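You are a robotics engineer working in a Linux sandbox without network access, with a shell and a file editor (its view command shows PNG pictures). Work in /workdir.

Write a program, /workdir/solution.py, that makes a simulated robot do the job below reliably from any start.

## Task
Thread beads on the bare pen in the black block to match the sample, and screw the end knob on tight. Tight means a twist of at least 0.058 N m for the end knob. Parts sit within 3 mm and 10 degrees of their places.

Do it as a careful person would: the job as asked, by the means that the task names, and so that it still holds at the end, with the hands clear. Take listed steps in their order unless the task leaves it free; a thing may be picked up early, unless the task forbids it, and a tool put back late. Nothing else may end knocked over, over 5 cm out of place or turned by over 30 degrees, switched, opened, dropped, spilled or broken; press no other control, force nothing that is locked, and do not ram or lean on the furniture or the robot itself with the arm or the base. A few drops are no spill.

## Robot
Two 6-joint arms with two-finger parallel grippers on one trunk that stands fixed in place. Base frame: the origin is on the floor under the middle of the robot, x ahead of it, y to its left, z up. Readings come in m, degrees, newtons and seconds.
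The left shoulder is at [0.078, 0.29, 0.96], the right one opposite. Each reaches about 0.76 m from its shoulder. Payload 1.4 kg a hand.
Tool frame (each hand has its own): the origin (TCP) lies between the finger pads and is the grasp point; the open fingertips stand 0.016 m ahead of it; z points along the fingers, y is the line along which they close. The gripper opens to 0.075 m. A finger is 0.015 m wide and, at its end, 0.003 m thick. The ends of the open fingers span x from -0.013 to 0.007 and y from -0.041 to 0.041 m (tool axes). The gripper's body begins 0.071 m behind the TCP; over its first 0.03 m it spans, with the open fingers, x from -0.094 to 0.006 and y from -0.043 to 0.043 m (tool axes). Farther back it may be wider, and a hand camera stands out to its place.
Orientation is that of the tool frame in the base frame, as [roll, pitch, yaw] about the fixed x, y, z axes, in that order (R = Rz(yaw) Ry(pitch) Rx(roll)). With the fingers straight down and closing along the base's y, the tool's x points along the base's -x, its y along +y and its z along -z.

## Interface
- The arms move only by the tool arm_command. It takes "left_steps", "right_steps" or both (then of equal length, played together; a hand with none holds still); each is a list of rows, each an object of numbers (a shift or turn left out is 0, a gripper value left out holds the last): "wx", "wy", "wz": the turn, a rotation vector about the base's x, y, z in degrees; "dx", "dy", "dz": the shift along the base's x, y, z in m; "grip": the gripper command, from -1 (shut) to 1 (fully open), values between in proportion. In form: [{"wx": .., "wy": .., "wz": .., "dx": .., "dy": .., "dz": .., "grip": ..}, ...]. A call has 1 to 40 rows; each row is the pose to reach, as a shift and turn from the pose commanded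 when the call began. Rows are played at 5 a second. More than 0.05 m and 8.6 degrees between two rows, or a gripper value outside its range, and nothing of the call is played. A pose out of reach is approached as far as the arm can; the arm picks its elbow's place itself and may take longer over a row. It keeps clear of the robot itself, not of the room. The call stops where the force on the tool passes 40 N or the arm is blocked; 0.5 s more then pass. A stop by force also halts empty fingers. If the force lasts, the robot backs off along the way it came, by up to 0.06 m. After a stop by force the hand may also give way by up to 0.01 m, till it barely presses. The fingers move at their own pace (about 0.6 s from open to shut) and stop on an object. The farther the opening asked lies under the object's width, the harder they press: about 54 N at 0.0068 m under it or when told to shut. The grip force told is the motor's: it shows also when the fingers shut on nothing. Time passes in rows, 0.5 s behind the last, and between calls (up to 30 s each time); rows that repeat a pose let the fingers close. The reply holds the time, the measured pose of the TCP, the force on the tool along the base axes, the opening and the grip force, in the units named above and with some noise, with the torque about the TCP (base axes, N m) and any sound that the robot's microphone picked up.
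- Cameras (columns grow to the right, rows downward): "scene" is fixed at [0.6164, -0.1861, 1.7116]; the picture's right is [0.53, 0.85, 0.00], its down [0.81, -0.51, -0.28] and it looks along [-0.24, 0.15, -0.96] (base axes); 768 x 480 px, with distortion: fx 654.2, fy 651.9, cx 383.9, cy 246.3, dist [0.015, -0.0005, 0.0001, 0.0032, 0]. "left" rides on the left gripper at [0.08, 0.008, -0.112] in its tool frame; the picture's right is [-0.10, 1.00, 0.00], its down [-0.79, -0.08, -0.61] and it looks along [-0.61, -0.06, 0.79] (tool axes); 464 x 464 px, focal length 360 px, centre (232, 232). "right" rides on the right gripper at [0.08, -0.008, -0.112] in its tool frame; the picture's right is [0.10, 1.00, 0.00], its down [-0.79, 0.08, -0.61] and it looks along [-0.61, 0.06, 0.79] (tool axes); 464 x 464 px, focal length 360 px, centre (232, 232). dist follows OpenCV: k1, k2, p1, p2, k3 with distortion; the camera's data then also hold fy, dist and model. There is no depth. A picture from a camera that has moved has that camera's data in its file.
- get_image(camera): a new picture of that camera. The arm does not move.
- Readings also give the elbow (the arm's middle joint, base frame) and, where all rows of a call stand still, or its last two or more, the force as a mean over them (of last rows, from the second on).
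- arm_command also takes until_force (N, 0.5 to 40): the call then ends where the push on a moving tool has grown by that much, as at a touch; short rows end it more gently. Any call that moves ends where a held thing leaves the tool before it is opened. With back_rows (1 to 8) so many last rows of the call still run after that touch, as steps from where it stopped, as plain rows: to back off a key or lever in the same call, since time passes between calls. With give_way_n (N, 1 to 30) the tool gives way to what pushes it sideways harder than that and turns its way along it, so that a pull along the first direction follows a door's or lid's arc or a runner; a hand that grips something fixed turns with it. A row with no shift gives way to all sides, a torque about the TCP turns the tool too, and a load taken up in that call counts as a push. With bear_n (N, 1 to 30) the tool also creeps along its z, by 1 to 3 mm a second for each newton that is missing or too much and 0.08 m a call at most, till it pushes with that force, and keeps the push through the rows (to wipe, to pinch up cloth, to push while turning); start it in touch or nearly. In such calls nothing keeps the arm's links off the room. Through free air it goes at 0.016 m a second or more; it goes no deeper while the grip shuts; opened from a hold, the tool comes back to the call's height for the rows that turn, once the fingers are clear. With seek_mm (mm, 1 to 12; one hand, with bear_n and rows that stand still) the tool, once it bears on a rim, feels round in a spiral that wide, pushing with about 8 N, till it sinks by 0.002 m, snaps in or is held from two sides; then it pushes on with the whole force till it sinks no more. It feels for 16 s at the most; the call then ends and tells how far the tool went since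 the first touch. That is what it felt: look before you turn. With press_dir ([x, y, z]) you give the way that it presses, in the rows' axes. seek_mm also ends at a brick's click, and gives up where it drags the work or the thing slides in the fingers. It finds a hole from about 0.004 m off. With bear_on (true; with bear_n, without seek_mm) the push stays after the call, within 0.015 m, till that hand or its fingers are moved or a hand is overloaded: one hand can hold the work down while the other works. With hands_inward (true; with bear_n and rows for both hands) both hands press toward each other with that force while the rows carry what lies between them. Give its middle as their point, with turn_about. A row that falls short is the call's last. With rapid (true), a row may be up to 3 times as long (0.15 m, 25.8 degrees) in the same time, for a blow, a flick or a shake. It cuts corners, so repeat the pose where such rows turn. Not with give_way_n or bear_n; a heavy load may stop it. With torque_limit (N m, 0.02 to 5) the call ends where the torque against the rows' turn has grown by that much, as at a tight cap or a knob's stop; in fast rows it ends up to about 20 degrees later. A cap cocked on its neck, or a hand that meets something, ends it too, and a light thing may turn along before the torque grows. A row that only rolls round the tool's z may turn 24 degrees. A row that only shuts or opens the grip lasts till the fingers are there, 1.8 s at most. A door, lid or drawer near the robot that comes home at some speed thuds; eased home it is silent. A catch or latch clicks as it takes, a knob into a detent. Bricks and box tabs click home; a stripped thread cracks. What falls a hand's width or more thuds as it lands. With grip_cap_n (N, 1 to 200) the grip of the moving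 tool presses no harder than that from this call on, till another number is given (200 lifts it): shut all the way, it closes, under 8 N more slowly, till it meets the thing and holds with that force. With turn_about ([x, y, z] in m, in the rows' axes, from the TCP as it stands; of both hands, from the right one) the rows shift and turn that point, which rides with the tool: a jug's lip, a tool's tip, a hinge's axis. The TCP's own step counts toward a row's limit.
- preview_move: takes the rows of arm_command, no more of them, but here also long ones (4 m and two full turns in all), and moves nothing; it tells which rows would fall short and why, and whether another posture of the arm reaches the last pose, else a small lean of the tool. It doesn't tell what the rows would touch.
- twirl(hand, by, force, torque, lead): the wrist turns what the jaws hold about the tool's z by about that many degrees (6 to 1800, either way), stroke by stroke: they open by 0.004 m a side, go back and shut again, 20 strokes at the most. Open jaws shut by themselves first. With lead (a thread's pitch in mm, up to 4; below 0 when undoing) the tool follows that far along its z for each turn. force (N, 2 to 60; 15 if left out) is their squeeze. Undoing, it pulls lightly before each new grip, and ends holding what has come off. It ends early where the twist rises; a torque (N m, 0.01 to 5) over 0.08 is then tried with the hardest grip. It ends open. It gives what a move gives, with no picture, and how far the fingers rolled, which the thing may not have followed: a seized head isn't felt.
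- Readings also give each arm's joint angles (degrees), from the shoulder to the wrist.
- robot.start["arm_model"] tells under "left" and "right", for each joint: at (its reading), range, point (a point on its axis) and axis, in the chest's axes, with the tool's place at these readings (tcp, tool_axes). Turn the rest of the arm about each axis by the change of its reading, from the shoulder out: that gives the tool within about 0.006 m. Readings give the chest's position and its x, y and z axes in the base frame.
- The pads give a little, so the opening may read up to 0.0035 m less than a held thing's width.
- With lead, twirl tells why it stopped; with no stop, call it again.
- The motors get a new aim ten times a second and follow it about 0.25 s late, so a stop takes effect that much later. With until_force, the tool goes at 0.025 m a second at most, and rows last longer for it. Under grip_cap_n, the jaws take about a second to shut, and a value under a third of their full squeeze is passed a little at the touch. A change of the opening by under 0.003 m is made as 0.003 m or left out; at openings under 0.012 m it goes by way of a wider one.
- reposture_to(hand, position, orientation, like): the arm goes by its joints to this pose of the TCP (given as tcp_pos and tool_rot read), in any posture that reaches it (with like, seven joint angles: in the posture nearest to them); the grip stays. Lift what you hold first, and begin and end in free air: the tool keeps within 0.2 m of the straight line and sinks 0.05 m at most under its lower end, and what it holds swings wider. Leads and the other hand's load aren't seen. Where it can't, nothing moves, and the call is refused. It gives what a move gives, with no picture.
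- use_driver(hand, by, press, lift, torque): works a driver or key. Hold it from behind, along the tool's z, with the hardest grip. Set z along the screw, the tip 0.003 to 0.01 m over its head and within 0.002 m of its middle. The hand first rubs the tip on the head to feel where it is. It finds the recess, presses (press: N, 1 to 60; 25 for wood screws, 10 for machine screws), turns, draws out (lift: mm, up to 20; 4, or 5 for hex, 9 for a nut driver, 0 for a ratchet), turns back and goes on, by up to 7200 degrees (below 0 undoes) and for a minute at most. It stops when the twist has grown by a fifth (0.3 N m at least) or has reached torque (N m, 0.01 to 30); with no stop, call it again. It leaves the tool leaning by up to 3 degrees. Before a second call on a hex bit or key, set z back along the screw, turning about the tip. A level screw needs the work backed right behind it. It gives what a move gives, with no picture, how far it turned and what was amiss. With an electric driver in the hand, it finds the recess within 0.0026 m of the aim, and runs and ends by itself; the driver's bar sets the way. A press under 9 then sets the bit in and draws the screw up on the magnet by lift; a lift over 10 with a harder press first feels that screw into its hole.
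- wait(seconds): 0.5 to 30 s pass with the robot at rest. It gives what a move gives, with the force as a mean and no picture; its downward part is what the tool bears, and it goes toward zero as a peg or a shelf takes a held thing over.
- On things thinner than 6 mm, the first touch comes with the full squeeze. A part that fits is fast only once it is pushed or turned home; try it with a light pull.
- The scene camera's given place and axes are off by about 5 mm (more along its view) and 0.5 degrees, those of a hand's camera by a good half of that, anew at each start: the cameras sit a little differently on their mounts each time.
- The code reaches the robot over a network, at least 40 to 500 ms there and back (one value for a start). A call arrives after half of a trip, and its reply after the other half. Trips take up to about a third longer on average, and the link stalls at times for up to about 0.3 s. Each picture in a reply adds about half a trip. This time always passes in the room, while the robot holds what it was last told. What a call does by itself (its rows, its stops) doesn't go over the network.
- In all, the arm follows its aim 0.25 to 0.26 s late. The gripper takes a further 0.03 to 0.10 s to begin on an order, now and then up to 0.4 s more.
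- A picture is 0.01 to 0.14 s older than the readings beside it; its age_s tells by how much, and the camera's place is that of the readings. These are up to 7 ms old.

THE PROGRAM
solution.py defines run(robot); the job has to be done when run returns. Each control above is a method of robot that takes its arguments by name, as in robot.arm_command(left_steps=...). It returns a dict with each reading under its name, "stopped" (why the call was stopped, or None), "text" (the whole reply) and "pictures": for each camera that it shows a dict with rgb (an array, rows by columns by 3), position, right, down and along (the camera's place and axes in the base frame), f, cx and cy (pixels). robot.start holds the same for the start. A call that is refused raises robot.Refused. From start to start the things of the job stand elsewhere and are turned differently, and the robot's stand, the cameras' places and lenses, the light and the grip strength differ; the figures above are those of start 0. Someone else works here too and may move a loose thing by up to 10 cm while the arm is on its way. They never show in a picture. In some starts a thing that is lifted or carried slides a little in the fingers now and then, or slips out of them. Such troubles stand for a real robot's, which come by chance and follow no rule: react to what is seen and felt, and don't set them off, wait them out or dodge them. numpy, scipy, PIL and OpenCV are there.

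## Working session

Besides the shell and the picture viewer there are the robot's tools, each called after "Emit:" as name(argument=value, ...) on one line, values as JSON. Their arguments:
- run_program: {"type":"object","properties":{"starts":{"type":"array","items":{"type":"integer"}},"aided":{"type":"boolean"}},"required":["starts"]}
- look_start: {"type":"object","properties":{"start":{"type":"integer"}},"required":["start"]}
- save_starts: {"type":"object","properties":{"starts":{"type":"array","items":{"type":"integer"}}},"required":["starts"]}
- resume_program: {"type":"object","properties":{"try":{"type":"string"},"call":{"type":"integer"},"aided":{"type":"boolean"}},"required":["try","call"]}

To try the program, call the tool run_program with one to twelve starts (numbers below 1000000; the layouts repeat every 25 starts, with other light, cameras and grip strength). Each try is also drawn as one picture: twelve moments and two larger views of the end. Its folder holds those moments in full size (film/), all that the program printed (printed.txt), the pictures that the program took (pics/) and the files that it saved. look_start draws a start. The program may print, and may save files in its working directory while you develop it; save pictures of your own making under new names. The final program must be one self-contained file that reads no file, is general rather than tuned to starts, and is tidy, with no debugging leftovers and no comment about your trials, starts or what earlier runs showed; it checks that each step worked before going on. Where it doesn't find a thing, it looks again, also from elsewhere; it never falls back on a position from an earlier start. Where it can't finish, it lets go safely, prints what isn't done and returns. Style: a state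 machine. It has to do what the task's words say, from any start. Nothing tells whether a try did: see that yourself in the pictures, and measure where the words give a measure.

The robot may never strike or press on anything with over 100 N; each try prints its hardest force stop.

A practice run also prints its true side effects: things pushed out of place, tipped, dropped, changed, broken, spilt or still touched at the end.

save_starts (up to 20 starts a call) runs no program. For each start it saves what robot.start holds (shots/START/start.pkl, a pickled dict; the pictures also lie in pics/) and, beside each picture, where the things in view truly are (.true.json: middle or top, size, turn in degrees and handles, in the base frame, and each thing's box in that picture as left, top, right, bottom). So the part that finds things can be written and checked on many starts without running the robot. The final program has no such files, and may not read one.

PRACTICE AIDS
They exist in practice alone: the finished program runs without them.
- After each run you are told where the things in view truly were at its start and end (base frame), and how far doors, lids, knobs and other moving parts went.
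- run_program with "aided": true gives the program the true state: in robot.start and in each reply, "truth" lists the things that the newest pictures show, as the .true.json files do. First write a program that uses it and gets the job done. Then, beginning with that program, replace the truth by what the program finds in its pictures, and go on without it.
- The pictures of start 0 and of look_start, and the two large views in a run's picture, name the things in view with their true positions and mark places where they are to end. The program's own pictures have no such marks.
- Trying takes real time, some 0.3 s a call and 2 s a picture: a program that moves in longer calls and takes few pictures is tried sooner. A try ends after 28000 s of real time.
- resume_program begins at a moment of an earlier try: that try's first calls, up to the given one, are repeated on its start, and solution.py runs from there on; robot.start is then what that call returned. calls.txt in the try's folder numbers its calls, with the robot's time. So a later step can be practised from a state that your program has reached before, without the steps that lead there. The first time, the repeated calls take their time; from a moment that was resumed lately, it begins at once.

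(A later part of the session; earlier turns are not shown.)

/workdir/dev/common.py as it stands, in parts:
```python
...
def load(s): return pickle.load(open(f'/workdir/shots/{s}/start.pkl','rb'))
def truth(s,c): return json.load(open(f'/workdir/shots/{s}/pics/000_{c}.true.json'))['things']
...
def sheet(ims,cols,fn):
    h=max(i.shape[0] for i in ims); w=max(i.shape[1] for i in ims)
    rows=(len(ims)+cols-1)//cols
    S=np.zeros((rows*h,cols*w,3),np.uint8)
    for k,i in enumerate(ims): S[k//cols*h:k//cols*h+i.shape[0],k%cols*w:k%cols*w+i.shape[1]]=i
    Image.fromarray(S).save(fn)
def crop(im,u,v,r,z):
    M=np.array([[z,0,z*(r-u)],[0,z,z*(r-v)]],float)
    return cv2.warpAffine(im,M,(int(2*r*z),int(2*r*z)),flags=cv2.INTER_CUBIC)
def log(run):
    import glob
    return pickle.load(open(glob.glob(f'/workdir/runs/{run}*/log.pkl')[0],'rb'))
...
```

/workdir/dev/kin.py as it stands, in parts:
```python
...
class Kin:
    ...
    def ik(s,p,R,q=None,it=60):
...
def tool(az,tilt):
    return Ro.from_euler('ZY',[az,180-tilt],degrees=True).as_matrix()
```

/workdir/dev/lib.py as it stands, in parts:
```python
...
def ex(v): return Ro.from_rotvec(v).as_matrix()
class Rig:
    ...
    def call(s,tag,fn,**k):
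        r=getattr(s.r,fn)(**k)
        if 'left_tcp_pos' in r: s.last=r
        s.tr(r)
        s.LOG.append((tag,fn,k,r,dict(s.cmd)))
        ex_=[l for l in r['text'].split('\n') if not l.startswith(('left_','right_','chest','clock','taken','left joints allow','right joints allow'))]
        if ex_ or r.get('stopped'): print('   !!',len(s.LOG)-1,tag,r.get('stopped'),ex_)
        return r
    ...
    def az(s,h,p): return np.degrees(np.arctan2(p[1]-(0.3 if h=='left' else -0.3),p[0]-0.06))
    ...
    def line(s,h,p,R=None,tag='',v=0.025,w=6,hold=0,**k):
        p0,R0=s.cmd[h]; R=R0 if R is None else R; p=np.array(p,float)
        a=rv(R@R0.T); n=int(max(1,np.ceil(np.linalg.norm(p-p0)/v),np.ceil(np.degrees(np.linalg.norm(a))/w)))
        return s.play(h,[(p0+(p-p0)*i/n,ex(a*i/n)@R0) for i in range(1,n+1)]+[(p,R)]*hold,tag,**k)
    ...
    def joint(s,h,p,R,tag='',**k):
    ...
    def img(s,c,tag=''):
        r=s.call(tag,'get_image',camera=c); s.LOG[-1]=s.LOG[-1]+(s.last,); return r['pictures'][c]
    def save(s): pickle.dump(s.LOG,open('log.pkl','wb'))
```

View /workdir/dev/a.png

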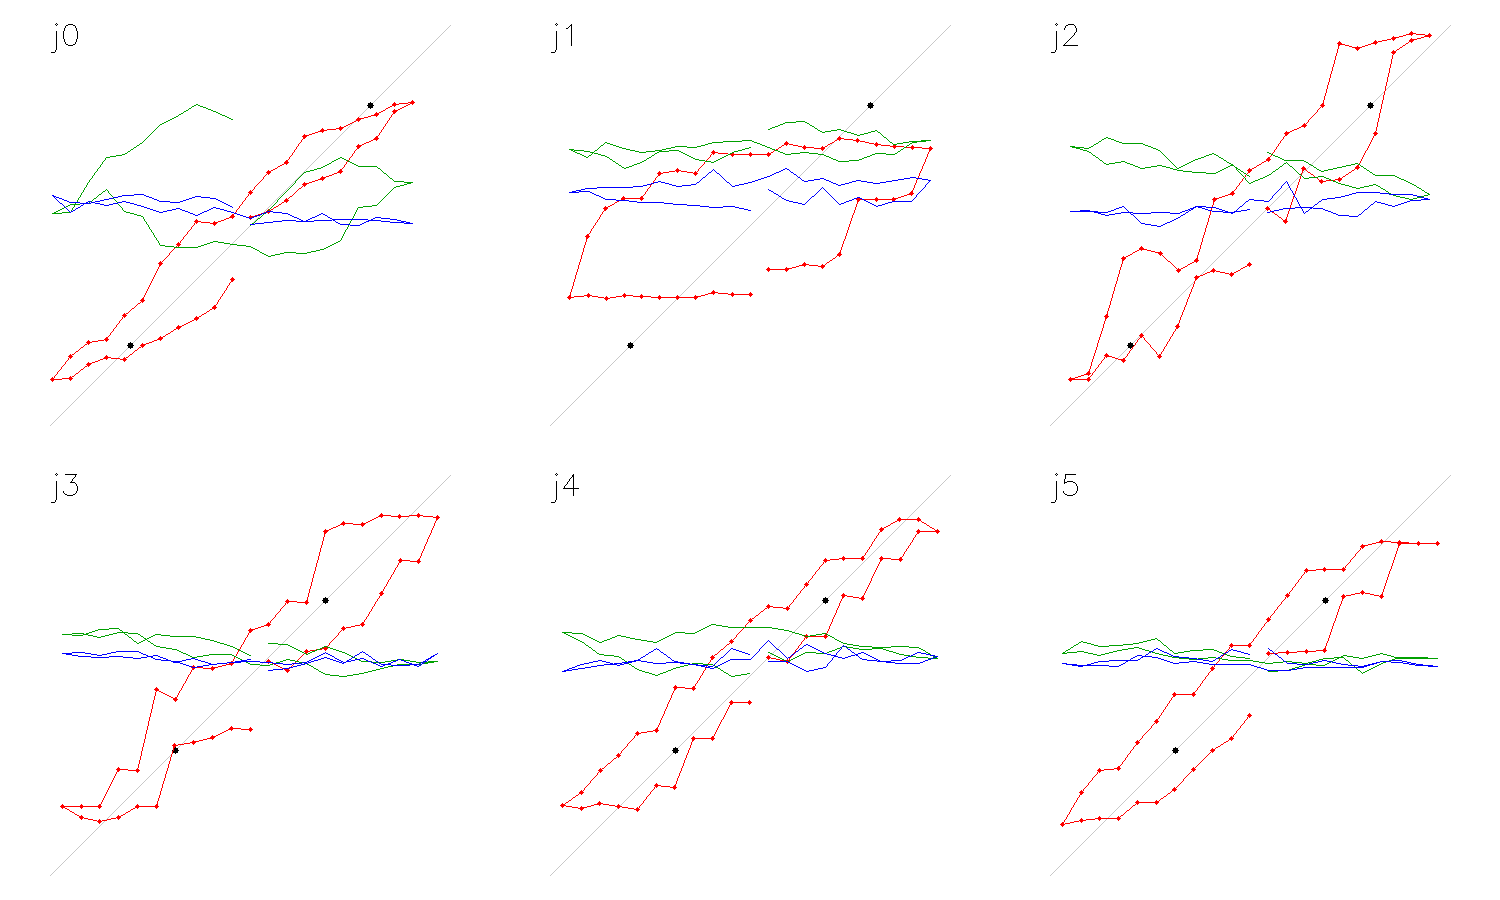

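```bash
cd /workdir; python3 -c "
import numpy as np
np.set_printoptions(linewidth=200,suppress=True,precision=2)
A=np.load('dev/an1.npy')
for j in (1,2,3):
  for r in A[A[:,0]==j]:
    print(j,'c%5.2f'%(r[1+j]-A[1,1+j]),' '.join('%5.2f'%x for x in r[7:13]-np.where(np.arange(6)==0,A[39,1],A[0,1:7])),'| res',r[13:15],'F',r[20:23])
"
```

```text
1 c 0.15 -0.29 -0.37  0.18 -0.11  0.11  0.01 | res [5.02 1.85] F [-2.1 -2.9 -1.2]
1 c 0.30 -0.29 -0.37  0.18 -0.11  0.11  0.01 | res [5.34 1.28] F [ 0.  -1.4  0. ]
1 c 0.45 -0.27 -0.33  0.18 -0.06  0.12  0.03 | res [5.43 1.06] F [1.1 0.9 2.1]
1 c 0.60 -0.28 -0.35  0.45 -0.20  0.01  0.02 | res [4.85 1.97] F [0.3 0.1 0.8]
1 c 0.75 -0.30 -0.25  0.32 -0.07  0.00  0.00 | res [5.02 1.06] F [-2.9 -0.6  0. ]
1 c 0.90 -0.21  0.21  0.21  0.28  0.15  0.08 | res [4.7  1.44] F [ 1.1 -0.7  0.1]
1 c 1.05 -0.21  0.22  0.25  0.24  0.15  0.08 | res [4.94 0.99] F [-3.3 -2.3  0.3]
1 c 1.20 -0.21  0.21  0.28  0.21  0.10 -0.00 | res [4.22 1.26] F [-2.2 -1.8  0.1]
1 c 1.35 -0.21  0.26  0.22  0.12  0.10 -0.01 | res [4.39 1.24] F [0.4 0.3 0.9]
1 c 1.50 -0.21  0.64  0.53  0.03  0.10 -0.00 | res [4.43 2.31] F [-3.9 -2.8  0.1]
1 c 1.35 -0.19  0.65  0.43 -0.08  0.16  0.09 | res [4.33 2.49] F [0.5 0.5 0.6]
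1 c 1.20 -0.21  0.66  0.44 -0.10  0.15  0.08 | res [3.68 2.34] F [-1.2 -0.6  0. ]
1 c 1.05 -0.17  0.67  0.42 -0.09  0.12  0.03 | res [3.74 2.18] F [-3.3 -2.1 -0.8]
1 c 0.90 -0.17  0.70  0.23  0.07  0.12  0.03 | res [3.38 2.31] F [-4.1 -3.5 -1.8]
1 c 0.75 -0.15  0.72  0.13  0.15  0.13  0.04 | res [3.3  2.06] F [-1.8 -2.1 -1. ]
1 c 0.60 -0.13  0.64  0.25  0.01  0.20  0.15 | res [3.71 2.41] F [2.1 1.2 0.9]
1 c 0.45 -0.12  0.65  0.22  0.04  0.20  0.15 | res [3.79 2.29] F [ 0.3 -0.2 -0.5]
1 c 0.30 -0.11  0.68  0.14  0.08  0.21  0.16 | res [3.69 2.95] F [-0.8 -0.6 -1.6]
1 c 0.15 -0.18  0.59  0.08 -0.17  0.12  0.02 | res [4.03 2.55] F [3.8 1.8 0.4]
1 c 0.00 -0.16  0.59  0.05 -0.14  0.07 -0.05 | res [4.42 2.23] F [ 0.8  1.4 -1.6]
1 c-0.15 -0.16  0.59  0.04 -0.12  0.07 -0.05 | res [4.35 2.01] F [ 0.8 -1.1 -1.6]
1 c-0.30 -0.15  0.60 -0.03  0.03  0.07 -0.04 | res [4.34 2.92] F [ 0.  -0.2 -2.1]
1 c-0.45 -0.16  0.43  0.13 -0.06  0.07 -0.04 | res [4.07 2.12] F [ 2.8  2.1 -0.5]
1 c-0.60 -0.14  0.45  0.09 -0.04  0.08 -0.03 | res [4.09 2.  ] F [ 1.4  1.4 -2.4]
1 c-0.75 -0.13  0.43  0.08 -0.01  0.09 -0.02 | res [3.89 2.29] F [ 0.5 -0.1 -2.3]
1 c-0.90 -0.13  0.22 -0.03  0.11  0.14  0.06 | res [3.8 2. ] F [3.5 1.7 0.3]
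1 c-1.05 -0.12  0.22 -0.06  0.14  0.09 -0.01 | res [4.02 1.98] F [ 2.5  1.4 -0.9]
1 c-1.20 -0.13  0.14 -0.18  0.25  0.09 -0.02 | res [4.33 1.99] F [ 1.8  0.3 -2.3]
1 c-1.35 -0.12 -0.10 -0.03  0.13  0.09 -0.02 | res [3.54 1.91] F [ 0.7  1.1 -0.7]
1 c-1.50 -0.13 -0.61 -0.03  0.04  0.14  0.06 | res [3.97 1.69] F [4.7 3.1 0.2]
1 c-1.35 -0.12 -0.59 -0.04  0.03  0.15  0.07 | res [3.85 1.73] F [4.1 1.6 0.2]
1 c-1.20 -0.12 -0.61  0.03  0.09  0.15  0.07 | res [3.58 1.32] F [ 0.4 -0.1 -0.4]
1 c-1.05 -0.17 -0.58 -0.04  0.13  0.12  0.03 | res [2.95 1.29] F [ 1.6  0.5 -0.8]
1 c-0.90 -0.13 -0.60 -0.02  0.12  0.14  0.06 | res [3.27 1.2 ] F [ 2.4  1.5 -0.5]
1 c-0.75 -0.09 -0.60  0.06  0.14  0.11  0.01 | res [3.83 1.19] F [-1.7 -1.3 -0.3]
1 c-0.60 -0.09 -0.60  0.06  0.14  0.11  0.01 | res [3.91 1.08] F [ 0.6 -0.4 -0.2]
1 c-0.45 -0.07 -0.61  0.07  0.14  0.12  0.02 | res [3.43 1.02] F [ 0.2 -0.2  0.5]
1 c-0.30 -0.09 -0.57  0.03  0.14  0.11  0.01 | res [3.26 0.93] F [ 0.  -0.7  0.8]
1 c-0.15 -0.05 -0.58  0.06  0.11  0.13  0.04 | res [3.79 0.99] F [1.9 0.  0.4]
1 c 0.00 -0.08 -0.58  0.14 -0.06  0.11  0.02 | res [4.08 0.78] F [-1.3 -1.9 -0.5]
2 c 0.15 -0.08 -0.58  0.14 -0.06  0.11  0.02 | res [3.8  0.65] F [-2.5 -1.3 -0.5]
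2 c 0.30 -0.12 -0.52  0.03  0.09  0.15  0.07 | res [3.36 0.87] F [1.4 0.1 0.7]
2 c 0.45 -0.09 -0.60  0.47 -0.17  0.11  0.01 | res [3.39 0.89] F [0.7 0.7 1.4]
2 c 0.60 -0.08 -0.52  0.36 -0.03  0.11  0.02 | res [2.79 0.85] F [1.  1.4 0.2]
2 c 0.75 -0.06 -0.52  0.38  0.04  0.12  0.03 | res [3.02 0.51] F [-0.1 -1.   0.9]
2 c 0.90 -0.06 -0.57  0.48 -0.01  0.13  0.04 | res [3.2  0.46] F [1.7 0.7 1.1]
2 c 1.05 -0.08 -0.50  0.76  0.04  0.11  0.02 | res [2.59 1.22] F [1.1 1.1 1. ]
2 c 1.20 -0.03 -0.57  1.44 -0.17  0.14  0.06 | res [2.59 0.98] F [1.7 1.7 0.6]
2 c 1.35 -0.09 -0.55  1.54 -0.09  0.11  0.01 | res [2.16 1.29] F [-0.5  0.1  0.1]
2 c 1.50 -0.13 -0.56  1.58 -0.12  0.14  0.06 | res [1.58 1.31] F [1.1 1.2 0.9]
2 c 1.35 -0.13 -0.56  1.59 -0.14  0.14  0.06 | res [1.31 1.6 ] F [-1.9 -0.5  0.8]
2 c 1.20 -0.12 -0.53  1.55 -0.12  0.09 -0.02 | res [1.54 1.59] F [-3.3 -1.8 -0.8]
2 c 1.05 -0.05 -0.53  1.52 -0.10  0.13  0.04 | res [2.14 1.7 ] F [-1.4 -2.  -0.5]
2 c 0.90 -0.06 -0.51  1.47 -0.06  0.13  0.04 | res [1.89 1.7 ] F [-3.2 -3.4 -0.6]
2 c 0.75 -0.06 -0.55  1.51 -0.16  0.12  0.03 | res [2.16 1.45] F [-3.  -3.4 -1.7]
2 c 0.60 -0.05 -0.49  1.00  0.10  0.13  0.04 | res [2.55 1.33] F [-2.9 -1.2 -1.3]
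2 c 0.45 -0.02 -0.44  0.83  0.11  0.15  0.07 | res [2.43 0.63] F [-7.8 -5.9 -3.6]
2 c 0.30 -0.02 -0.42  0.76  0.16  0.15  0.07 | res [3.26 2.28] F [-4.1 -3.2 -1.2]
2 c 0.15  0.01 -0.44  0.54 -0.00  0.16  0.09 | res [2.6  1.26] F [-0.3 -0.7  0.4]
2 c-0.00 -0.03 -0.40  0.45  0.05  0.14  0.06 | res [2.16 1.33] F [-2.9 -2.9 -1.3]
2 c-0.15  0.00 -0.39  0.26 -0.07  0.10  0.00 | res [3.19 0.59] F [-1.1 -0.5  0.9]
2 c-0.30 -0.05 -0.39  0.21 -0.02  0.13  0.04 | res [2.69 0.93] F [-2.8 -2.3 -1. ]
2 c-0.45 -0.09 -0.33 -0.29  0.23  0.11  0.01 | res [2.75 0.97] F [-2.3 -0.9 -0.9]
2 c-0.60 -0.06 -0.29 -0.38  0.27  0.12  0.03 | res [2.84 0.61] F [-4.4 -2.3 -0.7]
2 c-0.75 -0.05 -0.37 -0.24  0.11  0.13  0.04 | res [3.13 0.65] F [-3.5 -3.5 -0.7]
2 c-0.90 -0.12 -0.43 -0.20 -0.07 -0.01 -0.01 | res [2.98 0.62] F [-0.9 -1.7 -0.7]
2 c-1.05 -0.09 -0.39 -0.28 -0.03  0.01  0.01 | res [3.35 0.67] F [-3.8 -3.6 -2. ]
2 c-1.20 -0.09 -0.31 -0.77  0.08  0.01  0.01 | res [3.17 0.49] F [-4.3 -3.5 -1.3]
2 c-1.35  0.01 -0.31 -1.23  0.34  0.17  0.09 | res [3.84 0.74] F [ 0.  -0.6 -0.5]
2 c-1.50  0.01 -0.27 -1.29  0.36  0.17  0.09 | res [4.13 0.71] F [-4.1 -1.9 -0.8]
2 c-1.35  0.01 -0.27 -1.29  0.36  0.17  0.09 | res [3.99 0.69] F [-2.  -1.9 -0.5]
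2 c-1.20  0.03 -0.38 -1.08  0.16  0.12  0.03 | res [4.56 0.68] F [0.  0.3 0.1]
2 c-1.05  0.02 -0.35 -1.13  0.18  0.17  0.10 | res [4.27 0.97] F [2.6 1.5 2.7]
2 c-0.90 -0.03 -0.35 -0.92 -0.03  0.09 -0.02 | res [4.26 0.09] F [-0.1  1.4  1.4]
2 c-0.75 -0.01 -0.27 -1.09  0.16  0.10 -0.01 | res [ 3.92 -0.09] F [1.9 0.7 1.2]
2 c-0.60 -0.06 -0.35 -0.85 -0.00  0.03  0.03 | res [2.96 0.33] F [1.5 1.1 0.7]
2 c-0.45 -0.07 -0.32 -0.44 -0.04  0.02  0.03 | res [3.42 0.99] F [1.8 1.5 1.6]
2 c-0.30 -0.01 -0.33 -0.38 -0.09  0.09 -0.01 | res [3.73 0.71] F [0.4 0.4 1.3]
2 c-0.15  0.01 -0.29 -0.41  0.01  0.11  0.01 | res [3.17 0.68] F [2.4 0.5 1.8]
2 c-0.00 -0.05 -0.33 -0.33 -0.04  0.03  0.05 | res [2.56 0.8 ] F [1.7 0.8 2. ]
3 c 0.25 -0.04 -0.29 -0.40  0.18  0.04  0.05 | res [2.64 0.35] F [-0.6 -0.4 -0.5]
3 c 0.50 -0.06 -0.38 -0.09  0.07  0.02  0.03 | res [2.52 0.51] F [1.4 1.6 2. ]
3 c 0.75 -0.06 -0.31 -0.21  0.32  0.02  0.03 | res [1.75 0.98] F [1.7 0.6 0.6]
3 c 1.00 -0.00 -0.30 -0.05  0.35  0.16  0.08 | res [2.38 1.43] F [2.1 1.3 1.5]
3 c 1.25 -0.03 -0.32 -0.00  0.62  0.14  0.06 | res [1.85 0.98] F [2.4 1.5 0.3]
3 c 1.50 -0.08 -0.36  0.28  0.68  0.12  0.02 | res [1.12 1.94] F [1.  1.2 1.6]
3 c 1.75 -0.07 -0.33  0.24  1.09  0.12  0.03 | res [1.04 0.9 ] F [0.8 0.9 0.5]
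3 c 2.00 -0.01 -0.31  0.19  1.52  0.15  0.08 | res [1.34 0.78] F [-0.5 -0.6 -0.5]
3 c 2.25 -0.05 -0.33  0.22  1.51  0.13  0.05 | res [1.02 0.87] F [ 0.2 -0.2 -0.1]
3 c 2.50 -0.01 -0.27  0.17  2.10  0.15  0.07 | res [1.13 1.76] F [-1.8 -1.4 -0.8]
3 c 2.25 -0.02 -0.26  0.12  2.13  0.14  0.07 | res [0.88 0.71] F [-0.9 -1.4 -0.6]
3 c 2.00 -0.01 -0.30  0.19  2.11  0.15  0.08 | res [0.88 1.28] F [-0.7 -0.9 -0.2]
3 c 1.75 -0.03 -0.27  0.15  2.12  0.14  0.06 | res [0.56 0.71] F [-3.5 -3.2 -0.2]
3 c 1.50 -0.16 -0.26  0.05  2.01 -0.03 -0.05 | res [0.13 1.41] F [ 0.2 -0.2  0. ]
3 c 1.25 -0.18 -0.25  0.03  2.02  0.01  0.02 | res [-0.16  1.06] F [-3.1 -0.9 -0.4]
3 c 1.00 -0.17 -0.28  0.07  1.91  0.02  0.02 | res [0.08 1.91] F [-2.7 -1.8 -0.2]
3 c 0.75 -0.08 -0.30  0.13  0.97  0.11  0.02 | res [0.97 1.02] F [ 0.3  0.3 -0.6]
3 c 0.50 -0.05 -0.29  0.12  0.97  0.13  0.04 | res [1.31 0.88] F [-1.8 -0.8 -0.7]
3 c 0.25 -0.13 -0.30  0.13  0.67  0.04  0.06 | res [0.82 1.06] F [ 0.3 -0.6  0.1]
3 c 0.00 -0.13 -0.25  0.05  0.60  0.04  0.06 | res [0.9 1.1] F [-0.6 -0.3 -0.1]
3 c-0.25 -0.03 -0.32  0.16  0.16  0.14  0.06 | res [1.71 1.02] F [0.8 0.8 1.2]
3 c-0.50 -0.05 -0.23  0.04  0.09  0.13  0.04 | res [1.74 0.85] F [-1.3 -0.2  0.8]
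3 c-0.75 -0.06 -0.21  0.00  0.11  0.18  0.11 | res [1.43 0.65] F [-3.2 -3.2 -2.1]
3 c-1.00 -0.05 -0.26  0.09 -0.33  0.13  0.04 | res [2.1  1.12] F [-2.3 -0.7 -0.7]
3 c-1.25 -0.03 -0.18 -0.14 -0.19  0.14  0.06 | res [2.37 1.32] F [-4.2 -3.7 -1.9]
3 c-1.50 -0.03 -0.25 -0.09 -1.27  0.14  0.06 | res [3.51 2.  ] F [0.2 0.5 0.3]
3 c-1.75 -0.04 -0.23 -0.12 -1.26  0.14  0.05 | res [3.59 1.94] F [-2.1 -1.6 -1.2]
3 c-2.00 -0.08 -0.25  0.00 -1.75  0.17  0.09 | res [3.14 1.62] F [-0.2  0.3  0.1]
3 c-2.25 -0.06 -0.24 -0.01 -1.75  0.19  0.12 | res [3.44 1.85] F [-2.1 -1.2 -0.1]
3 c-2.50 -0.06 -0.17 -0.18 -1.76  0.19  0.12 | res [3.42 1.81] F [-1.6 -0.5  0.1]
3 c-2.25 -0.07 -0.22 -0.08 -1.91  0.18  0.10 | res [3.32 1.59] F [1.5 0.8 1.2]
3 c-2.00 -0.01 -0.22 -0.02 -1.96  0.16  0.08 | res [3.82 1.51] F [-0.8 -0.1  0.5]
3 c-1.75 -0.00 -0.25  0.05 -1.90  0.26  0.08 | res [3.89 1.52] F [ 1.4  0.5 -0.3]
3 c-1.50 -0.15 -0.22  0.07 -1.75  0.03  0.04 | res [2.68 1.35] F [-2.1 -1.9 -0.8]
3 c-1.25 -0.10 -0.26  0.11 -1.75  0.06  0.09 | res [3.43 1.59] F [1.7 1.  1.3]
3 c-1.00  0.01 -0.28  0.13 -0.94  0.17  0.10 | res [3.2  1.04] F [1.1 0.5 0.2]
3 c-0.75  0.02 -0.27  0.18 -0.91  0.17  0.10 | res [3.25 1.35] F [2.8 0.9 1.2]
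3 c-0.50 -0.13 -0.22  0.15 -0.83  0.08 -0.02 | res [2.87 0.85] F [ 0.3 -0.4  0.1]
3 c-0.25 -0.08 -0.27  0.19 -0.72  0.02  0.02 | res [2.39 1.02] F [-1.4 -1.2 -0.3]
3 c 0.00 -0.12 -0.29  0.21 -0.72  0.05  0.07 | res [1.67 1.34] F [1.9 0.3 0.9]
```

```bash
cd /workdir; cat > dev/an2.py <<'EOF'
import sys,os; sys.path.insert(0,'dev')
from common import *
np.set_printoptions(linewidth=200,suppress=True,precision=2)
starts=sorted(map(int,os.listdir('shots')))
tabs=[];C={};ims={}
for s in starts:
    d=load(s)
    for c in ['scene','left','right']:
        im=d['pictures'][c]['rgb']; f=im.astype(float)+1
        hsv=cv2.cvtColor(im,cv2.COLOR_RGB2HSV)
        m=(hsv[...,0]>35)&(hsv[...,0]<85)&(hsv[...,1]>30)&(hsv[...,2]>60)
        if m.sum()<3000: continue
        t=np.median(f[m],0); tabs.append(np.r_[t,np.log(t[0]/t[1]),np.log(t[2]/t[1])])
        for th in truth(s,c):
            n=th['name'].split()[0]
            if 'box' in th and n in('gold','purple','white','pink','teal','blue','yellow','end'):
                b=th['box']; u,v=(b[0]+b[2])/2-.5,(b[1]+b[3])/2-.5; r=(b[2]-b[0])/2
                ims.setdefault((c=='scene',n),[]).append(crop(im,u,v,12,2.5))
                yy,xx=np.mgrid[:im.shape[0],:im.shape[1]]; k=(xx-u)**2+(yy-v)**2<(0.65*r)**2
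                if k.sum():
                    a=np.log(f[k].mean(0)/t); C.setdefault((c=='scene',n),[]).append([a[0]-a[1],a[2]-a[1],a.mean()])
T=np.array(tabs); print(np.percentile(T,[0,5,50,95,100],axis=0))
for k in sorted(C): print(k,len(C[k]),*np.percentile(C[k],[5,50,95],axis=0).T)
sheet([i for k in sorted(ims) for i in (ims[k]*2)[:26]],26,'dev/a.png')
EOF
python3 dev/an2.py
```

```text
[[ 82.    93.    75.    -0.24  -0.27]
 [ 88.25 103.    83.25  -0.19  -0.26]
 [112.   128.   106.5   -0.14  -0.2 ]
 [146.25 165.   140.75  -0.09  -0.14]
 [174.   191.   161.    -0.07  -0.09]]
(False, 'blue') 61 [-0.34 -0.23 -0.1 ] [0.7  0.78 0.82] [-0.77 -0.57 -0.46]
(False, 'end') 57 [0.11 0.15 0.17] [0.05 0.1  0.14] [-0.24 -0.06  0.11]
(False, 'gold') 105 [0.28 0.37 0.43] [-0.76 -0.64 -0.34] [-0.66 -0.34 -0.08]
(False, 'pink') 49 [0.73 0.82 0.84] [0.41 0.47 0.5 ] [-0.32 -0.01  0.15]
(False, 'purple') 56 [0.49 0.58 0.62] [0.79 0.89 0.96] [-0.63 -0.47 -0.28]
(False, 'teal') 53 [-0.94 -0.84 -0.73] [0.1  0.13 0.14] [-0.67 -0.49 -0.35]
(False, 'white') 56 [0.18 0.19 0.21] [0.08 0.1  0.12] [0.07 0.29 0.42]
(False, 'yellow') 43 [0.35 0.38 0.4 ] [-1.3  -1.16 -0.94] [-0.63 -0.21 -0.09]
(True, 'blue') 33 [-0.27 -0.19 -0.03] [0.64 0.74 0.79] [-0.78 -0.62 -0.42]
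(True, 'end') 39 [0.11 0.15 0.18] [0.05 0.08 0.11] [-0.27 -0.06  0.11]
(True, 'gold') 78 [0.29 0.34 0.4 ] [-0.68 -0.54 -0.43] [-0.61 -0.39 -0.09]
(True, 'pink') 39 [0.74 0.8  0.86] [0.39 0.44 0.48] [-0.23 -0.04  0.1 ]
(True, 'purple') 40 [0.45 0.51 0.56] [0.69 0.81 0.88] [-0.7  -0.46 -0.27]
(True, 'teal') 39 [-0.88 -0.75 -0.63] [0.07 0.11 0.13] [-0.79 -0.5  -0.31]
(True, 'white') 39 [0.17 0.19 0.2 ] [0.07 0.09 0.11] [0.14 0.26 0.44]
(True, 'yellow') 35 [0.37 0.39 0.4 ] [-1.32 -1.1  -0.91] [-0.43 -0.24 -0.08]
```

View /workdir/dev/a.png

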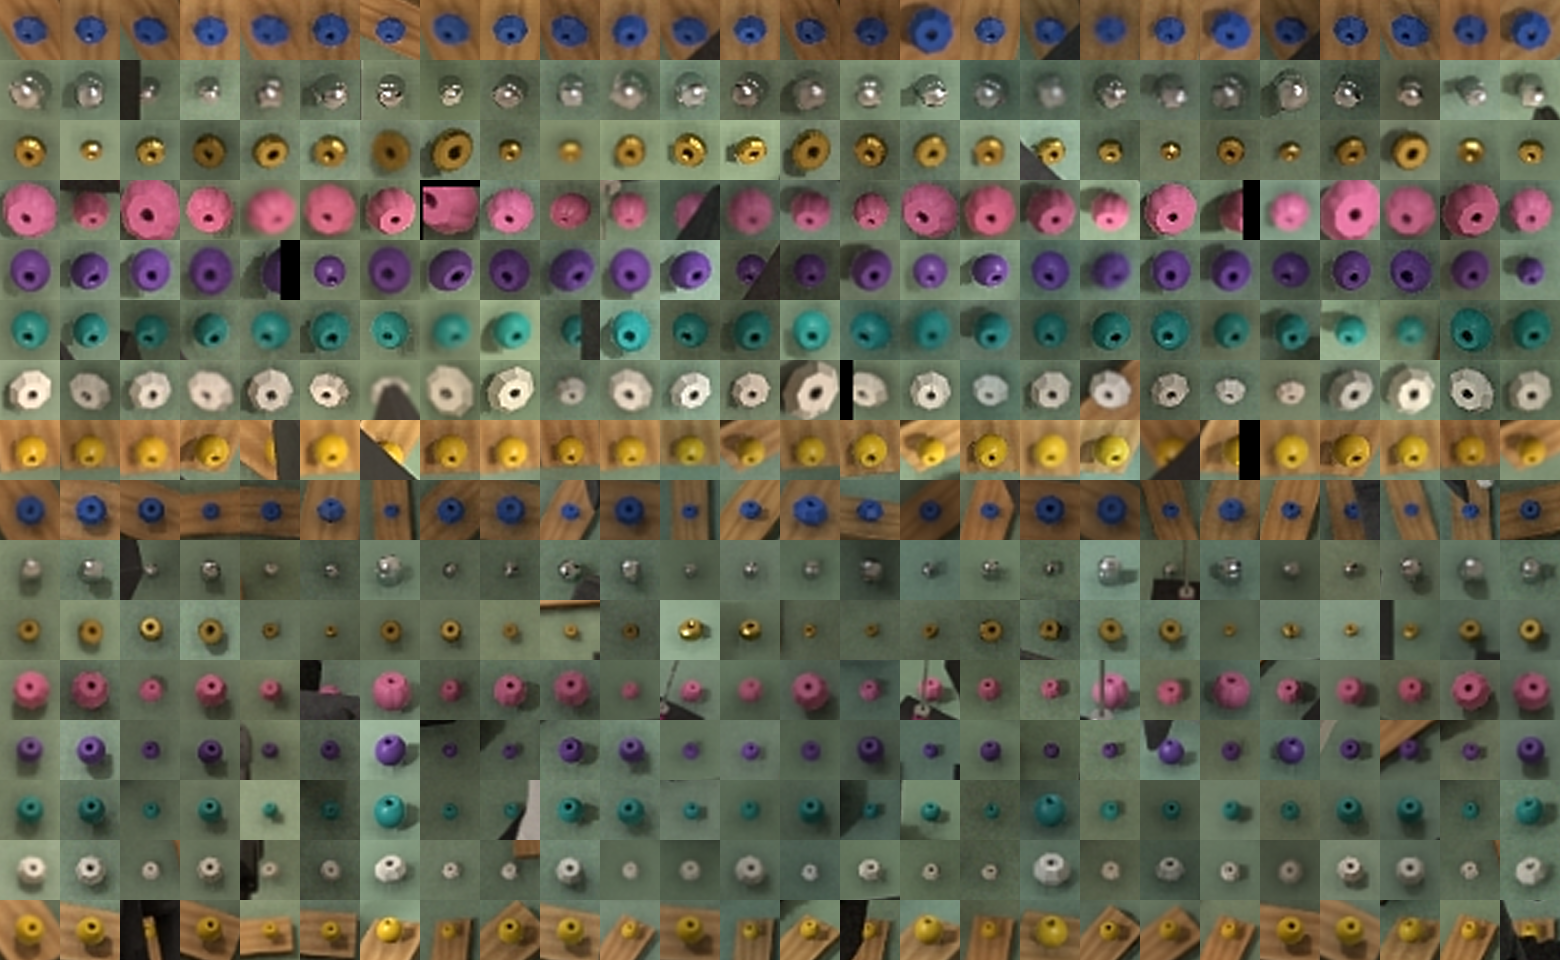

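```bash
cd /workdir; cat > solution.py <<'EOF'
import sys; sys.path.insert(0,'/workdir/dev')
from lib import *
def run(robot):
    G=Rig(robot)
    try: go(G)
    finally: G.save()
def go(G):
    pen=G.T['bare pen'].copy(); pen[2]=0.898
    rng=np.random.default_rng(1)
    for h,o,sg in(('right','left',1),('left','right',-1)):
        G.joint(o,[0.25,0.45*sg,1.02],tool(G.az(o,[0.25,0.45*sg]),10),'park')
        K=G.K[h]; n=0
        while n<45:
            p=np.array([rng.uniform(0.24,0.55),pen[1]+rng.uniform(-0.3,0.3),rng.uniform(0.96,1.04)])
            low=n%3==0
            if low: p[0]=rng.uniform(0.24,pen[0]-0.17); p[2]=rng.uniform(0.82,0.9)
            R=tool(G.az(h,p)+rng.uniform(-70,70),rng.uniform(-20,35))@ex([np.radians(rng.uniform(-15,15)),0,0])
            if low and p[1]>0.12: continue
            if p[1]*sg>0.15: continue
            q,e=K.ik(p,R)
            if e>1e-4 or (np.minimum(q-K.rng[:,0],K.rng[:,1]-q)<0.06).any(): continue
            cam=p+R@[0.08,0,-0.112]; al=R@[-0.61,0,0.79]
            if np.hypot(cam[0],0)<0.2 and low: continue
            vis=[t for t in robot_truth(G) if (t-cam)@al/np.linalg.norm(t-cam)>0.85 and (t-cam)@(R@[-0.79,0,-0.61])/((t-cam)@al)<0.1]
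            if len(vis)<5: continue
            n+=1
            c=G.cmd[h][0]
            if c[2]<0.96:
                up=[c[0],c[1],0.97]
                if K.ik(np.array(up),G.cmd[h][1],G.q(h))[1]<1e-4: G.line(h,up,quiet=True)
                else: G.joint(h,up,tool(G.az(h,up),15),quiet=True)
            G.joint(h,p,R,'cal',quiet=True); G.call('w','wait',seconds=0.5); G.img(h,'cal')
        c=G.cmd[h][0]
        G.joint(h,[c[0],c[1],1.0],tool(G.az(h,c),25),quiet=True)
def robot_truth(G):
    return [np.array(t['centre']) for t in G.r.start['truth'] if 'bead' in t['name'] and 'case' not in t['name']]
EOF
```

```text
(no output)
```

Emit:
run_program(starts=[13,10,6], aided=true)

```text
start 13: the program ran to its end; ended at 465 s after 304 calls; force stops 0; side effects: none; picture: runs/007_start13/film.png
truly, at the start (base frame, m): gold spacer bead middle [0.578, -0.008, 0.744], turned -93.0 degrees; purple round bead middle [0.381, -0.073, 0.747], turned 55.0 degrees; white faceted bead middle [0.43, -0.034, 0.745], turned 94.0 degrees; pink melon bead middle [0.623, -0.112, 0.748], turned 12.0 degrees; teal round bead middle [0.389, 0.025, 0.747], turned 72.0 degrees; gold spacer bead middle [0.461, 0.037, 0.744], turned 102.0 degrees; end knob middle [0.326, -0.06, 0.748], turned -46.0 degrees; pin board middle [0.479, -0.17, 0.747], turned -90.0 degrees; bare pen middle [0.511, -0.04, 0.822], turned -90.0 degrees; blue faceted bead middle [0.505, -0.17, 0.755], turned -90.0 degrees; pin board middle [0.479, 0.09, 0.747], turned -90.0 degrees; pen block middle [0.511, -0.04, 0.764], turned -90.0 degrees; yellow round bead middle [0.557, 0.09, 0.757], turned -90.0 degrees; sliding lid middle [0.466, 0.362, 0.749], turned 0.0 degrees;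 sample stand middle [0.64, 0.119, 0.823], turned -73.0 degrees
truly, at the end (base frame, m): gold spacer bead middle [0.578, -0.008, 0.744], turned -93.0 degrees; purple round bead middle [0.381, -0.073, 0.747], turned 55.0 degrees; white faceted bead middle [0.43, -0.034, 0.745], turned 94.0 degrees; pink melon bead middle [0.623, -0.112, 0.748], turned 12.0 degrees; teal round bead middle [0.389, 0.025, 0.747], turned 72.0 degrees; gold spacer bead middle [0.461, 0.037, 0.744], turned 102.0 degrees; end knob middle [0.326, -0.06, 0.748], turned -46.0 degrees; pin board middle [0.479, 0.09, 0.747], turned -90.0 degrees; bare pen middle [0.511, -0.04, 0.822], turned -90.0 degrees; pen block middle [0.511, -0.04, 0.764], turned -90.0 degrees; yellow round bead middle [0.557, 0.09, 0.757], turned -90.0 degrees; sample stand middle [0.64, 0.119, 0.823], turned -73.0 degrees; pin board middle [0.479, -0.17, 0.747], turned -90.0 degrees; blue faceted bead middle [0.505, -0.17, 0.755], turned -90.0 degrees; sliding lid middle [0.466, 0.362, 0.749], turned 0.0 degrees
: [0.5, 60.2]']
   !! 234 cal None ['head pan, tilt: [0.5, 60.2]']
   !! 235 w None ['head pan, tilt: [0.5, 60.2]']
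   !! 237  None ['head pan, tilt: [0.5, 60.2]']
   !! 238 cal None ['head pan, tilt: [0.5, 60.2]']
   !! 239 w None ['head pan, tilt: [0.5, 60.2]']
   !! 241 cal None ['head pan, tilt: [0.5, 60.2]']
   !! 242 w None ['head pan, tilt: [0.5, 60.2]']
   !! 244 cal None ['head pan, tilt: [0.5, 60.2]']
   !! 245 w None ['head pan, tilt: [0.5, 60.2]']
   !! 247  None ['head pan, tilt: [0.5, 60.2]']
   !! 248 cal None ['head pan, tilt: [0.5, 60.2]']
   !! 249 w None ['head pan, tilt: [0.5, 60.2]']
   !! 251 cal None ['head pan, tilt: [0.5, 60.2]']
   !! 252 w None ['head pan, tilt: [0.5, 60.2]']
   !! 254 cal None ['head pan, tilt: [0.5, 60.2]']
   !! 255 w None ['head pan, tilt: [0.5, 60.2]']
   !! 257  None ['head pan, tilt: [0.5, 60.2]']
   !! 258 cal None ['head pan, tilt: [0.5, 60.2]']
   !! 259 w None ['head pan, tilt: [0.5, 60.2]']
   !! 261 cal None ['head pan, tilt: [0.5, 60.2]']
   !! 262 w None ['head pan, tilt: [0.5, 60.2]']
   !! 264 cal None ['head pan, tilt: [0.5, 60.2]']
   !! 265 w None ['head pan, tilt: [0.5, 60.2]']
   !! 267  None ['head pan, tilt: [0.5, 60.2]']
   !! 268 cal None ['head pan, tilt: [0.5, 60.2]']
   !! 269 w None ['head pan, tilt: [0.5, 60.2]']
   !! 271 cal None ['head pan, tilt: [0.5, 60.2]']
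   !! 272 w None ['head pan, tilt: [0.5, 60.2]']
   !! 274 cal None ['head pan, tilt: [0.5, 60.2]']
   !! 275 w None ['head pan, tilt: [0.5, 60.2]']
   !! 277  None ['head pan, tilt: [0.5, 60.2]']
   !! 278 cal None ['head pan, tilt: [0.5, 60.2]']
   !! 279 w None ['head pan, tilt: [0.5, 60.2]']
   !! 281 cal None ['head pan, tilt: [0.5, 60.2]']
   !! 282 w None ['head pan, tilt: [0.5, 60.2]']
   !! 284 cal None ['head pan, tilt: [0.5, 60.2]']
   !! 285 w None ['head pan, tilt: [0.5, 60.2]']
   !! 287  None ['head pan, tilt: [0.5, 60.2]']
   !! 288 cal None ['head pan, tilt: [0.5, 60.2]']
   !! 289 w None ['head pan, tilt: [0.5, 60.2]']
   !! 291 cal None ['head pan, tilt: [0.5, 60.2]']
   !! 292 w None ['head pan, tilt: [0.5, 60.2]']
   !! 294 cal None ['head pan, tilt: [0.5, 60.2]']
   !! 295 w None ['head pan, tilt: [0.5, 60.2]']
   !! 297  None ['head pan, tilt: [0.5, 60.2]']
   !! 298 cal None ['head pan, tilt: [0.5, 60.2]']
   !! 299 w None ['head pan, tilt: [0.5, 60.2]']
   !! 301 cal None ['head pan, tilt: [0.5, 60.2]']
   !! 302 w None ['head pan, tilt: [0.5, 60.2]']
   !! 304  None ['head pan, tilt: [0.5, 60.2]']

start 10: the program ran to its end; ended at 391 s after 304 calls; force stops 0; side effects: none; picture: runs/007_start10/film.png
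truly, at the start (base frame, m): gold spacer bead middle [0.733, -0.039, 0.744], turned -95.0 degrees; purple round bead middle [0.38, 0.067, 0.747], turned 104.0 degrees; white faceted bead middle [0.482, 0.04, 0.745], turned -123.0 degrees; pink melon bead middle [0.469, -0.022, 0.748], turned -44.0 degrees; teal round bead middle [0.371, -0.079, 0.747], turned 6.0 degrees; gold spacer bead middle [0.661, 0.0, 0.744], turned -124.0 degrees; end knob middle [0.416, -0.056, 0.748], turned -157.0 degrees; pin board middle [0.529, -0.12, 0.747], turned -90.0 degrees; pin board middle [0.529, 0.14, 0.747], turned -90.0 degrees; blue faceted bead middle [0.555, -0.12, 0.755], turned -90.0 degrees; bare pen middle [0.561, 0.01, 0.822], turned -90.0 degrees; pen block middle [0.561, 0.01, 0.764], turned -90.0 degrees; yellow round bead middle [0.607, 0.14, 0.757], turned -90.0 degrees; sample stand middle [0.605, 0.252, 0.823], turned -51.0 degrees; sliding lid middle [0.516, 0.412, 0.749], turned 0.0 degrees
truly, at the end (base frame, m): gold spacer bead middle [0.733, -0.039, 0.744], turned -95.0 degrees; purple round bead middle [0.38, 0.067, 0.747], turned 104.0 degrees; white faceted bead middle [0.482, 0.04, 0.745], turned -123.0 degrees; pink melon bead middle [0.469, -0.022, 0.748], turned -44.0 degrees; teal round bead middle [0.371, -0.079, 0.747], turned 6.0 degrees; gold spacer bead middle [0.661, 0.0, 0.744], turned -124.0 degrees; end knob middle [0.416, -0.056, 0.748], turned -157.0 degrees; sliding lid middle [0.516, 0.412, 0.749], turned 0.0 degrees; sample stand middle [0.605, 0.252, 0.823], turned -51.0 degrees; pin board middle [0.529, 0.14, 0.747], turned -90.0 degrees; yellow round bead middle [0.607, 0.14, 0.757], turned -90.0 degrees; bare pen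 middle [0.561, 0.01, 0.822], turned -90.0 degrees; pen block middle [0.561, 0.01, 0.764], turned -90.0 degrees
  1 park     l t=3.2 p=[ 251.6  449.3 1019. ] e=[ 1.6 -0.7 -1. ] er=[-0.1  0.7  0.1] F=[3.5, 1.3, 2.9] T=[0.01, 0.08, 0.05] w=0.0749 g=0.1
153 park     r t=197.2 p=[ 253.4 -452.1 1018.2] e=[ 3.4 -2.1 -1.8] er=[-0.3 -0.3  0.3] F=[5.2, -2.4, 3.4] T=[0.02, -0.03, -0.03] w=0.0749 g=0.0
IK FAIL  0.035348101459733584

start 6: the program ran to its end; ended at 373 s after 304 calls; force stops 0; side effects: none; picture: runs/007_start6/film.png
truly, at the start (base frame, m): gold spacer bead middle [0.436, 0.107, 0.744], turned 61.0 degrees; purple round bead middle [0.338, 0.128, 0.747], turned 28.0 degrees; white faceted bead middle [0.359, 0.07, 0.745], turned 133.0 degrees; pink melon bead middle [0.411, -0.137, 0.748], turned 125.0 degrees; teal round bead middle [0.314, -0.113, 0.747], turned 179.0 degrees; gold spacer bead middle [0.544, -0.015, 0.744], turned -180.0 degrees; end knob middle [0.353, -0.007, 0.748], turned -10.0 degrees; bare pen middle [0.511, 0.06, 0.822], turned -90.0 degrees; pin board middle [0.479, 0.19, 0.747], turned -90.0 degrees; pen block middle [0.511, 0.06, 0.764], turned -90.0 degrees; pin board middle [0.479, -0.07, 0.747], turned -90.0 degrees; sample stand middle [0.525, 0.276, 0.823], turned -95.0 degrees; blue faceted bead middle [0.505, -0.07, 0.755], turned -90.0 degrees; yellow round bead middle [0.557, 0.19, 0.757], turned -90.0 degrees; sliding lid middle [0.466, 0.462, 0.749], turned 0.0 degrees
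truly, at the end (base frame, m): gold spacer bead middle [0.436, 0.107, 0.744], turned 61.0 degrees; purple round bead middle [0.338, 0.128, 0.747], turned 28.0 degrees; white faceted bead middle [0.359, 0.07, 0.745], turned 133.0 degrees; pink melon bead middle [0.411, -0.137, 0.748], turned 125.0 degrees; teal round bead middle [0.314, -0.113, 0.747], turned 179.0 degrees; gold spacer bead middle [0.544, -0.015, 0.744], turned -180.0 degrees; end knob middle [0.353, -0.007, 0.748], turned -10.0 degrees; pin board middle [0.479, 0.19, 0.747], turned -90.0 degrees; bare pen middle [0.511, 0.06, 0.822], turned -90.0 degrees; sample stand middle [0.525, 0.276, 0.823], turned -95.0 degrees; pen block middle [0.511, 0.06, 0.764], turned -90.0 degrees; yellow round bead middle [0.557, 0.19, 0.757], turned -90.0 degrees; pin board middle [0.479, -0.07, 0.747], turned -90.0 degrees; blue faceted bead middle [0.505, -0.07, 0.755], turned -90.0 degrees; sliding lid middle [0.466, 0.462, 0.749], turned 0.0 degrees
 on something, up to 26 N']
   !! 255 w None ['the right forearm leant on something, up to 25 N']
   !! 257  None ['the right forearm leant on something, up to 25 N']
   !! 258 cal None ['the right forearm leant on something, up to 26 N']
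   !! 259 w None ['the right forearm leant on something, up to 25 N']
   !! 261 cal None ['the right forearm leant on something, up to 26 N']
   !! 262 w None ['the right forearm leant on something, up to 26 N']
   !! 264 cal None ['the right forearm leant on something, up to 26 N']
   !! 265 w None ['the right forearm leant on something, up to 25 N']
   !! 267  None ['the right forearm leant on something, up to 25 N']
   !! 268 cal None ['the right forearm leant on something, up to 26 N']
   !! 269 w None ['the right forearm leant on something, up to 25 N']
   !! 271 cal None ['the right forearm leant on something, up to 26 N']
   !! 272 w None ['the right forearm leant on something, up to 25 N']
   !! 274 cal None ['the right forearm leant on something, up to 26 N']
   !! 275 w None ['the right forearm leant on something, up to 25 N']
   !! 277  None ['the right forearm leant on something, up to 25 N']
   !! 278 cal None ['the right forearm leant on something, up to 26 N']
   !! 279 w None ['the right forearm leant on something, up to 25 N']
   !! 281 cal None ['the right forearm leant on something, up to 26 N']
   !! 282 w None ['the right forearm leant on something, up to 25 N']
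   !! 284 cal None ['the right forearm leant on something, up to 26 N']
   !! 285 w None ['the right forearm leant on something, up to 26 N']
   !! 287  None ['the right forearm leant on something, up to 26 N']
   !! 288 cal None ['the right forearm leant on something, up to 25 N']
   !! 289 w None ['the right forearm leant on something, up to 25 N']
   !! 291 cal None ['the right forearm leant on something, up to 25 N']
   !! 292 w None ['the right forearm leant on something, up to 25 N']
   !! 294 cal None ['the right forearm leant on something, up to 26 N']
   !! 295 w None ['the right forearm leant on something, up to 25 N']
   !! 297  None ['the right forearm leant on something, up to 25 N']
   !! 298 cal None ['the right forearm leant on something, up to 26 N']
   !! 299 w None ['the right forearm leant on something, up to 25 N']
   !! 301 cal None ['the right forearm leant on something, up to 26 N']
   !! 302 w None ['the right forearm leant on something, up to 26 N']
   !! 304  None ['the right forearm leant on something, up to 26 N']
```

```bash
cd /workdir; sed -i "s/'left joints allow',/'head pan','left joints allow',/" dev/lib.py; grep -n -m12 -v 'head pan' runs/007_start6/printed.txt | cut -c1-250; grep -v 'head pan' runs/007_start13/printed.txt | cut -c1-200 | head;  python3 -c "
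import sys; sys.path.insert(0,'dev')
from common import *
L=log('007_start6'); print(L[153][3]['text'])
print(load(13)['text'][-400:]); print(load(13).keys())
"
```

```text
1:  1 park     l t=3.0 p=[ 251.   448.1 1019.2] e=[ 1.  -1.9 -0.8] er=[-0.4  0.5  0.3] F=[3.5, 1.9, 3.3] T=[-0.03, 0.04, 0.07] w=0.0750 g=0.0
2:   !! 153 park None ['the right forearm leant on something, up to 31 N']
3:153 park     r t=182.1 p=[ 282.9 -413.9 1020.7] e=[32.9 36.1  0.7] er=[ 2.8 -4.  12.1] F=[14.8, 25.6, -0.1] T=[-0.37, -0.05, 0.45] w=0.0745 g=0.1
4:   !! 154 cal None ['the right forearm leant on something, up to 28 N']
5:   !! 155 w None ['the right forearm leant on something, up to 26 N']
6:   !! 157  None ['the right forearm leant on something, up to 25 N']
7:   !! 158 cal None ['the right forearm leant on something, up to 26 N']
8:   !! 159 w None ['the right forearm leant on something, up to 25 N']
9:   !! 161 cal None ['the right forearm leant on something, up to 26 N']
10:   !! 162 w None ['the right forearm leant on something, up to 25 N']
11:   !! 164 cal None ['the right forearm leant on something, up to 26 N']
12:   !! 165 w None ['the right forearm leant on something, up to 26 N']
  1 park     l t=3.7 p=[ 250.7  450.1 1020.5] e=[0.7 0.1 0.5] er=[-0.2  0.7 -0.2] F=[4.2, 1.9, 3.7] T=[-0.04, 0.03, -0.02] w=0.0750 g=0.1
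153 park     r t=235.3 p=[ 253.7 -452.2 1019.3] e=[ 3.7 -2.2 -0.7] er=[-0.3 -0.   0.2] F=[3.1, -1.4, 1.8] T=[-0.06, -0.04, -0.06] w=0.0750 g=0.1
IK FAIL  0.04023716498626999
clock: 182.1
left_tcp_pos: [0.2493, 0.4478, 1.0189]
left_tool_rot: [-179.9, 9.5, -141.4]
left_contact_force: [0.2, 0.4, 0.3]
left_ft_torque: [-0.01, 0.05, 0.03]
left_gripper_width: 0.075
left_grasp_force: 0.1
left_joint angles: [-38.0, -5.5, 0.0, 100.0, 75.9, 90.0, 0.5]
left_elbow: [0.056, 0.2971, 1.223]
right_tcp_pos: [0.2829, -0.4139, 1.0207]
right_tool_rot: [175.4, 11.8, 152.9]
right_contact_force: [14.8, 25.6, -0.1]
right_ft_torque: [-0.37, -0.05, 0.45]
right_gripper_width: 0.0745
right_grasp_force: 0.1
right_joint angles: [-30.0, -5.2, 0.0, 99.5, 74.1, 84.9, -2.8]
right_elbow: [0.056, -0.2981, 1.2228]
right joints allow a turn about the tool's z of: [120.0, -120.0]
the right forearm leant on something, up to 31 N
chest position: [0.0006, 0.0009, 0.96]
chest axes: [[1.0, 0.0001, -0.0006], [-0.0001, 1.0, -0.0011], [0.0006, 0.0011, 1.0]]
right_tool_rot: [-179.9, -1.0, -179.7]
right_contact_force: [-0.5, -0.7, 0.4]
right_ft_torque: [0.02, 0.02, 0.04]
right_gripper_width: 0.075
right_grasp_force: 0.1
right_joint angles: [28.1, 10.7, 0.0, 87.9, 82.3, 89.6, 27.8]
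right_elbow: [0.121, -0.2669, 1.219]
chest position: [0.0, -0.0001, 0.9599]
chest axes: [[1.0, 0.0004, 0.0], [-0.0004, 1.0, 0.0], [0.0, 0.0, 1.0]]
head pan, tilt: [0.5, 60.2]
dict_keys(['stopped', 'text', 'clock', 'left_tcp_pos', 'left_tool_rot', 'left_contact_force', 'left_ft_torque', 'left_gripper_width', 'left_grasp_force', 'left_joint angles', 'left_elbow', 'right_tcp_pos', 'right_tool_rot', 'right_contact_force', 'right_ft_torque', 'right_gripper_width', 'right_grasp_force', 'right_joint angles', 'right_elbow', 'chest position', 'chest axes', 'head pan, tilt', 'pictures', 'arm_model'])
```

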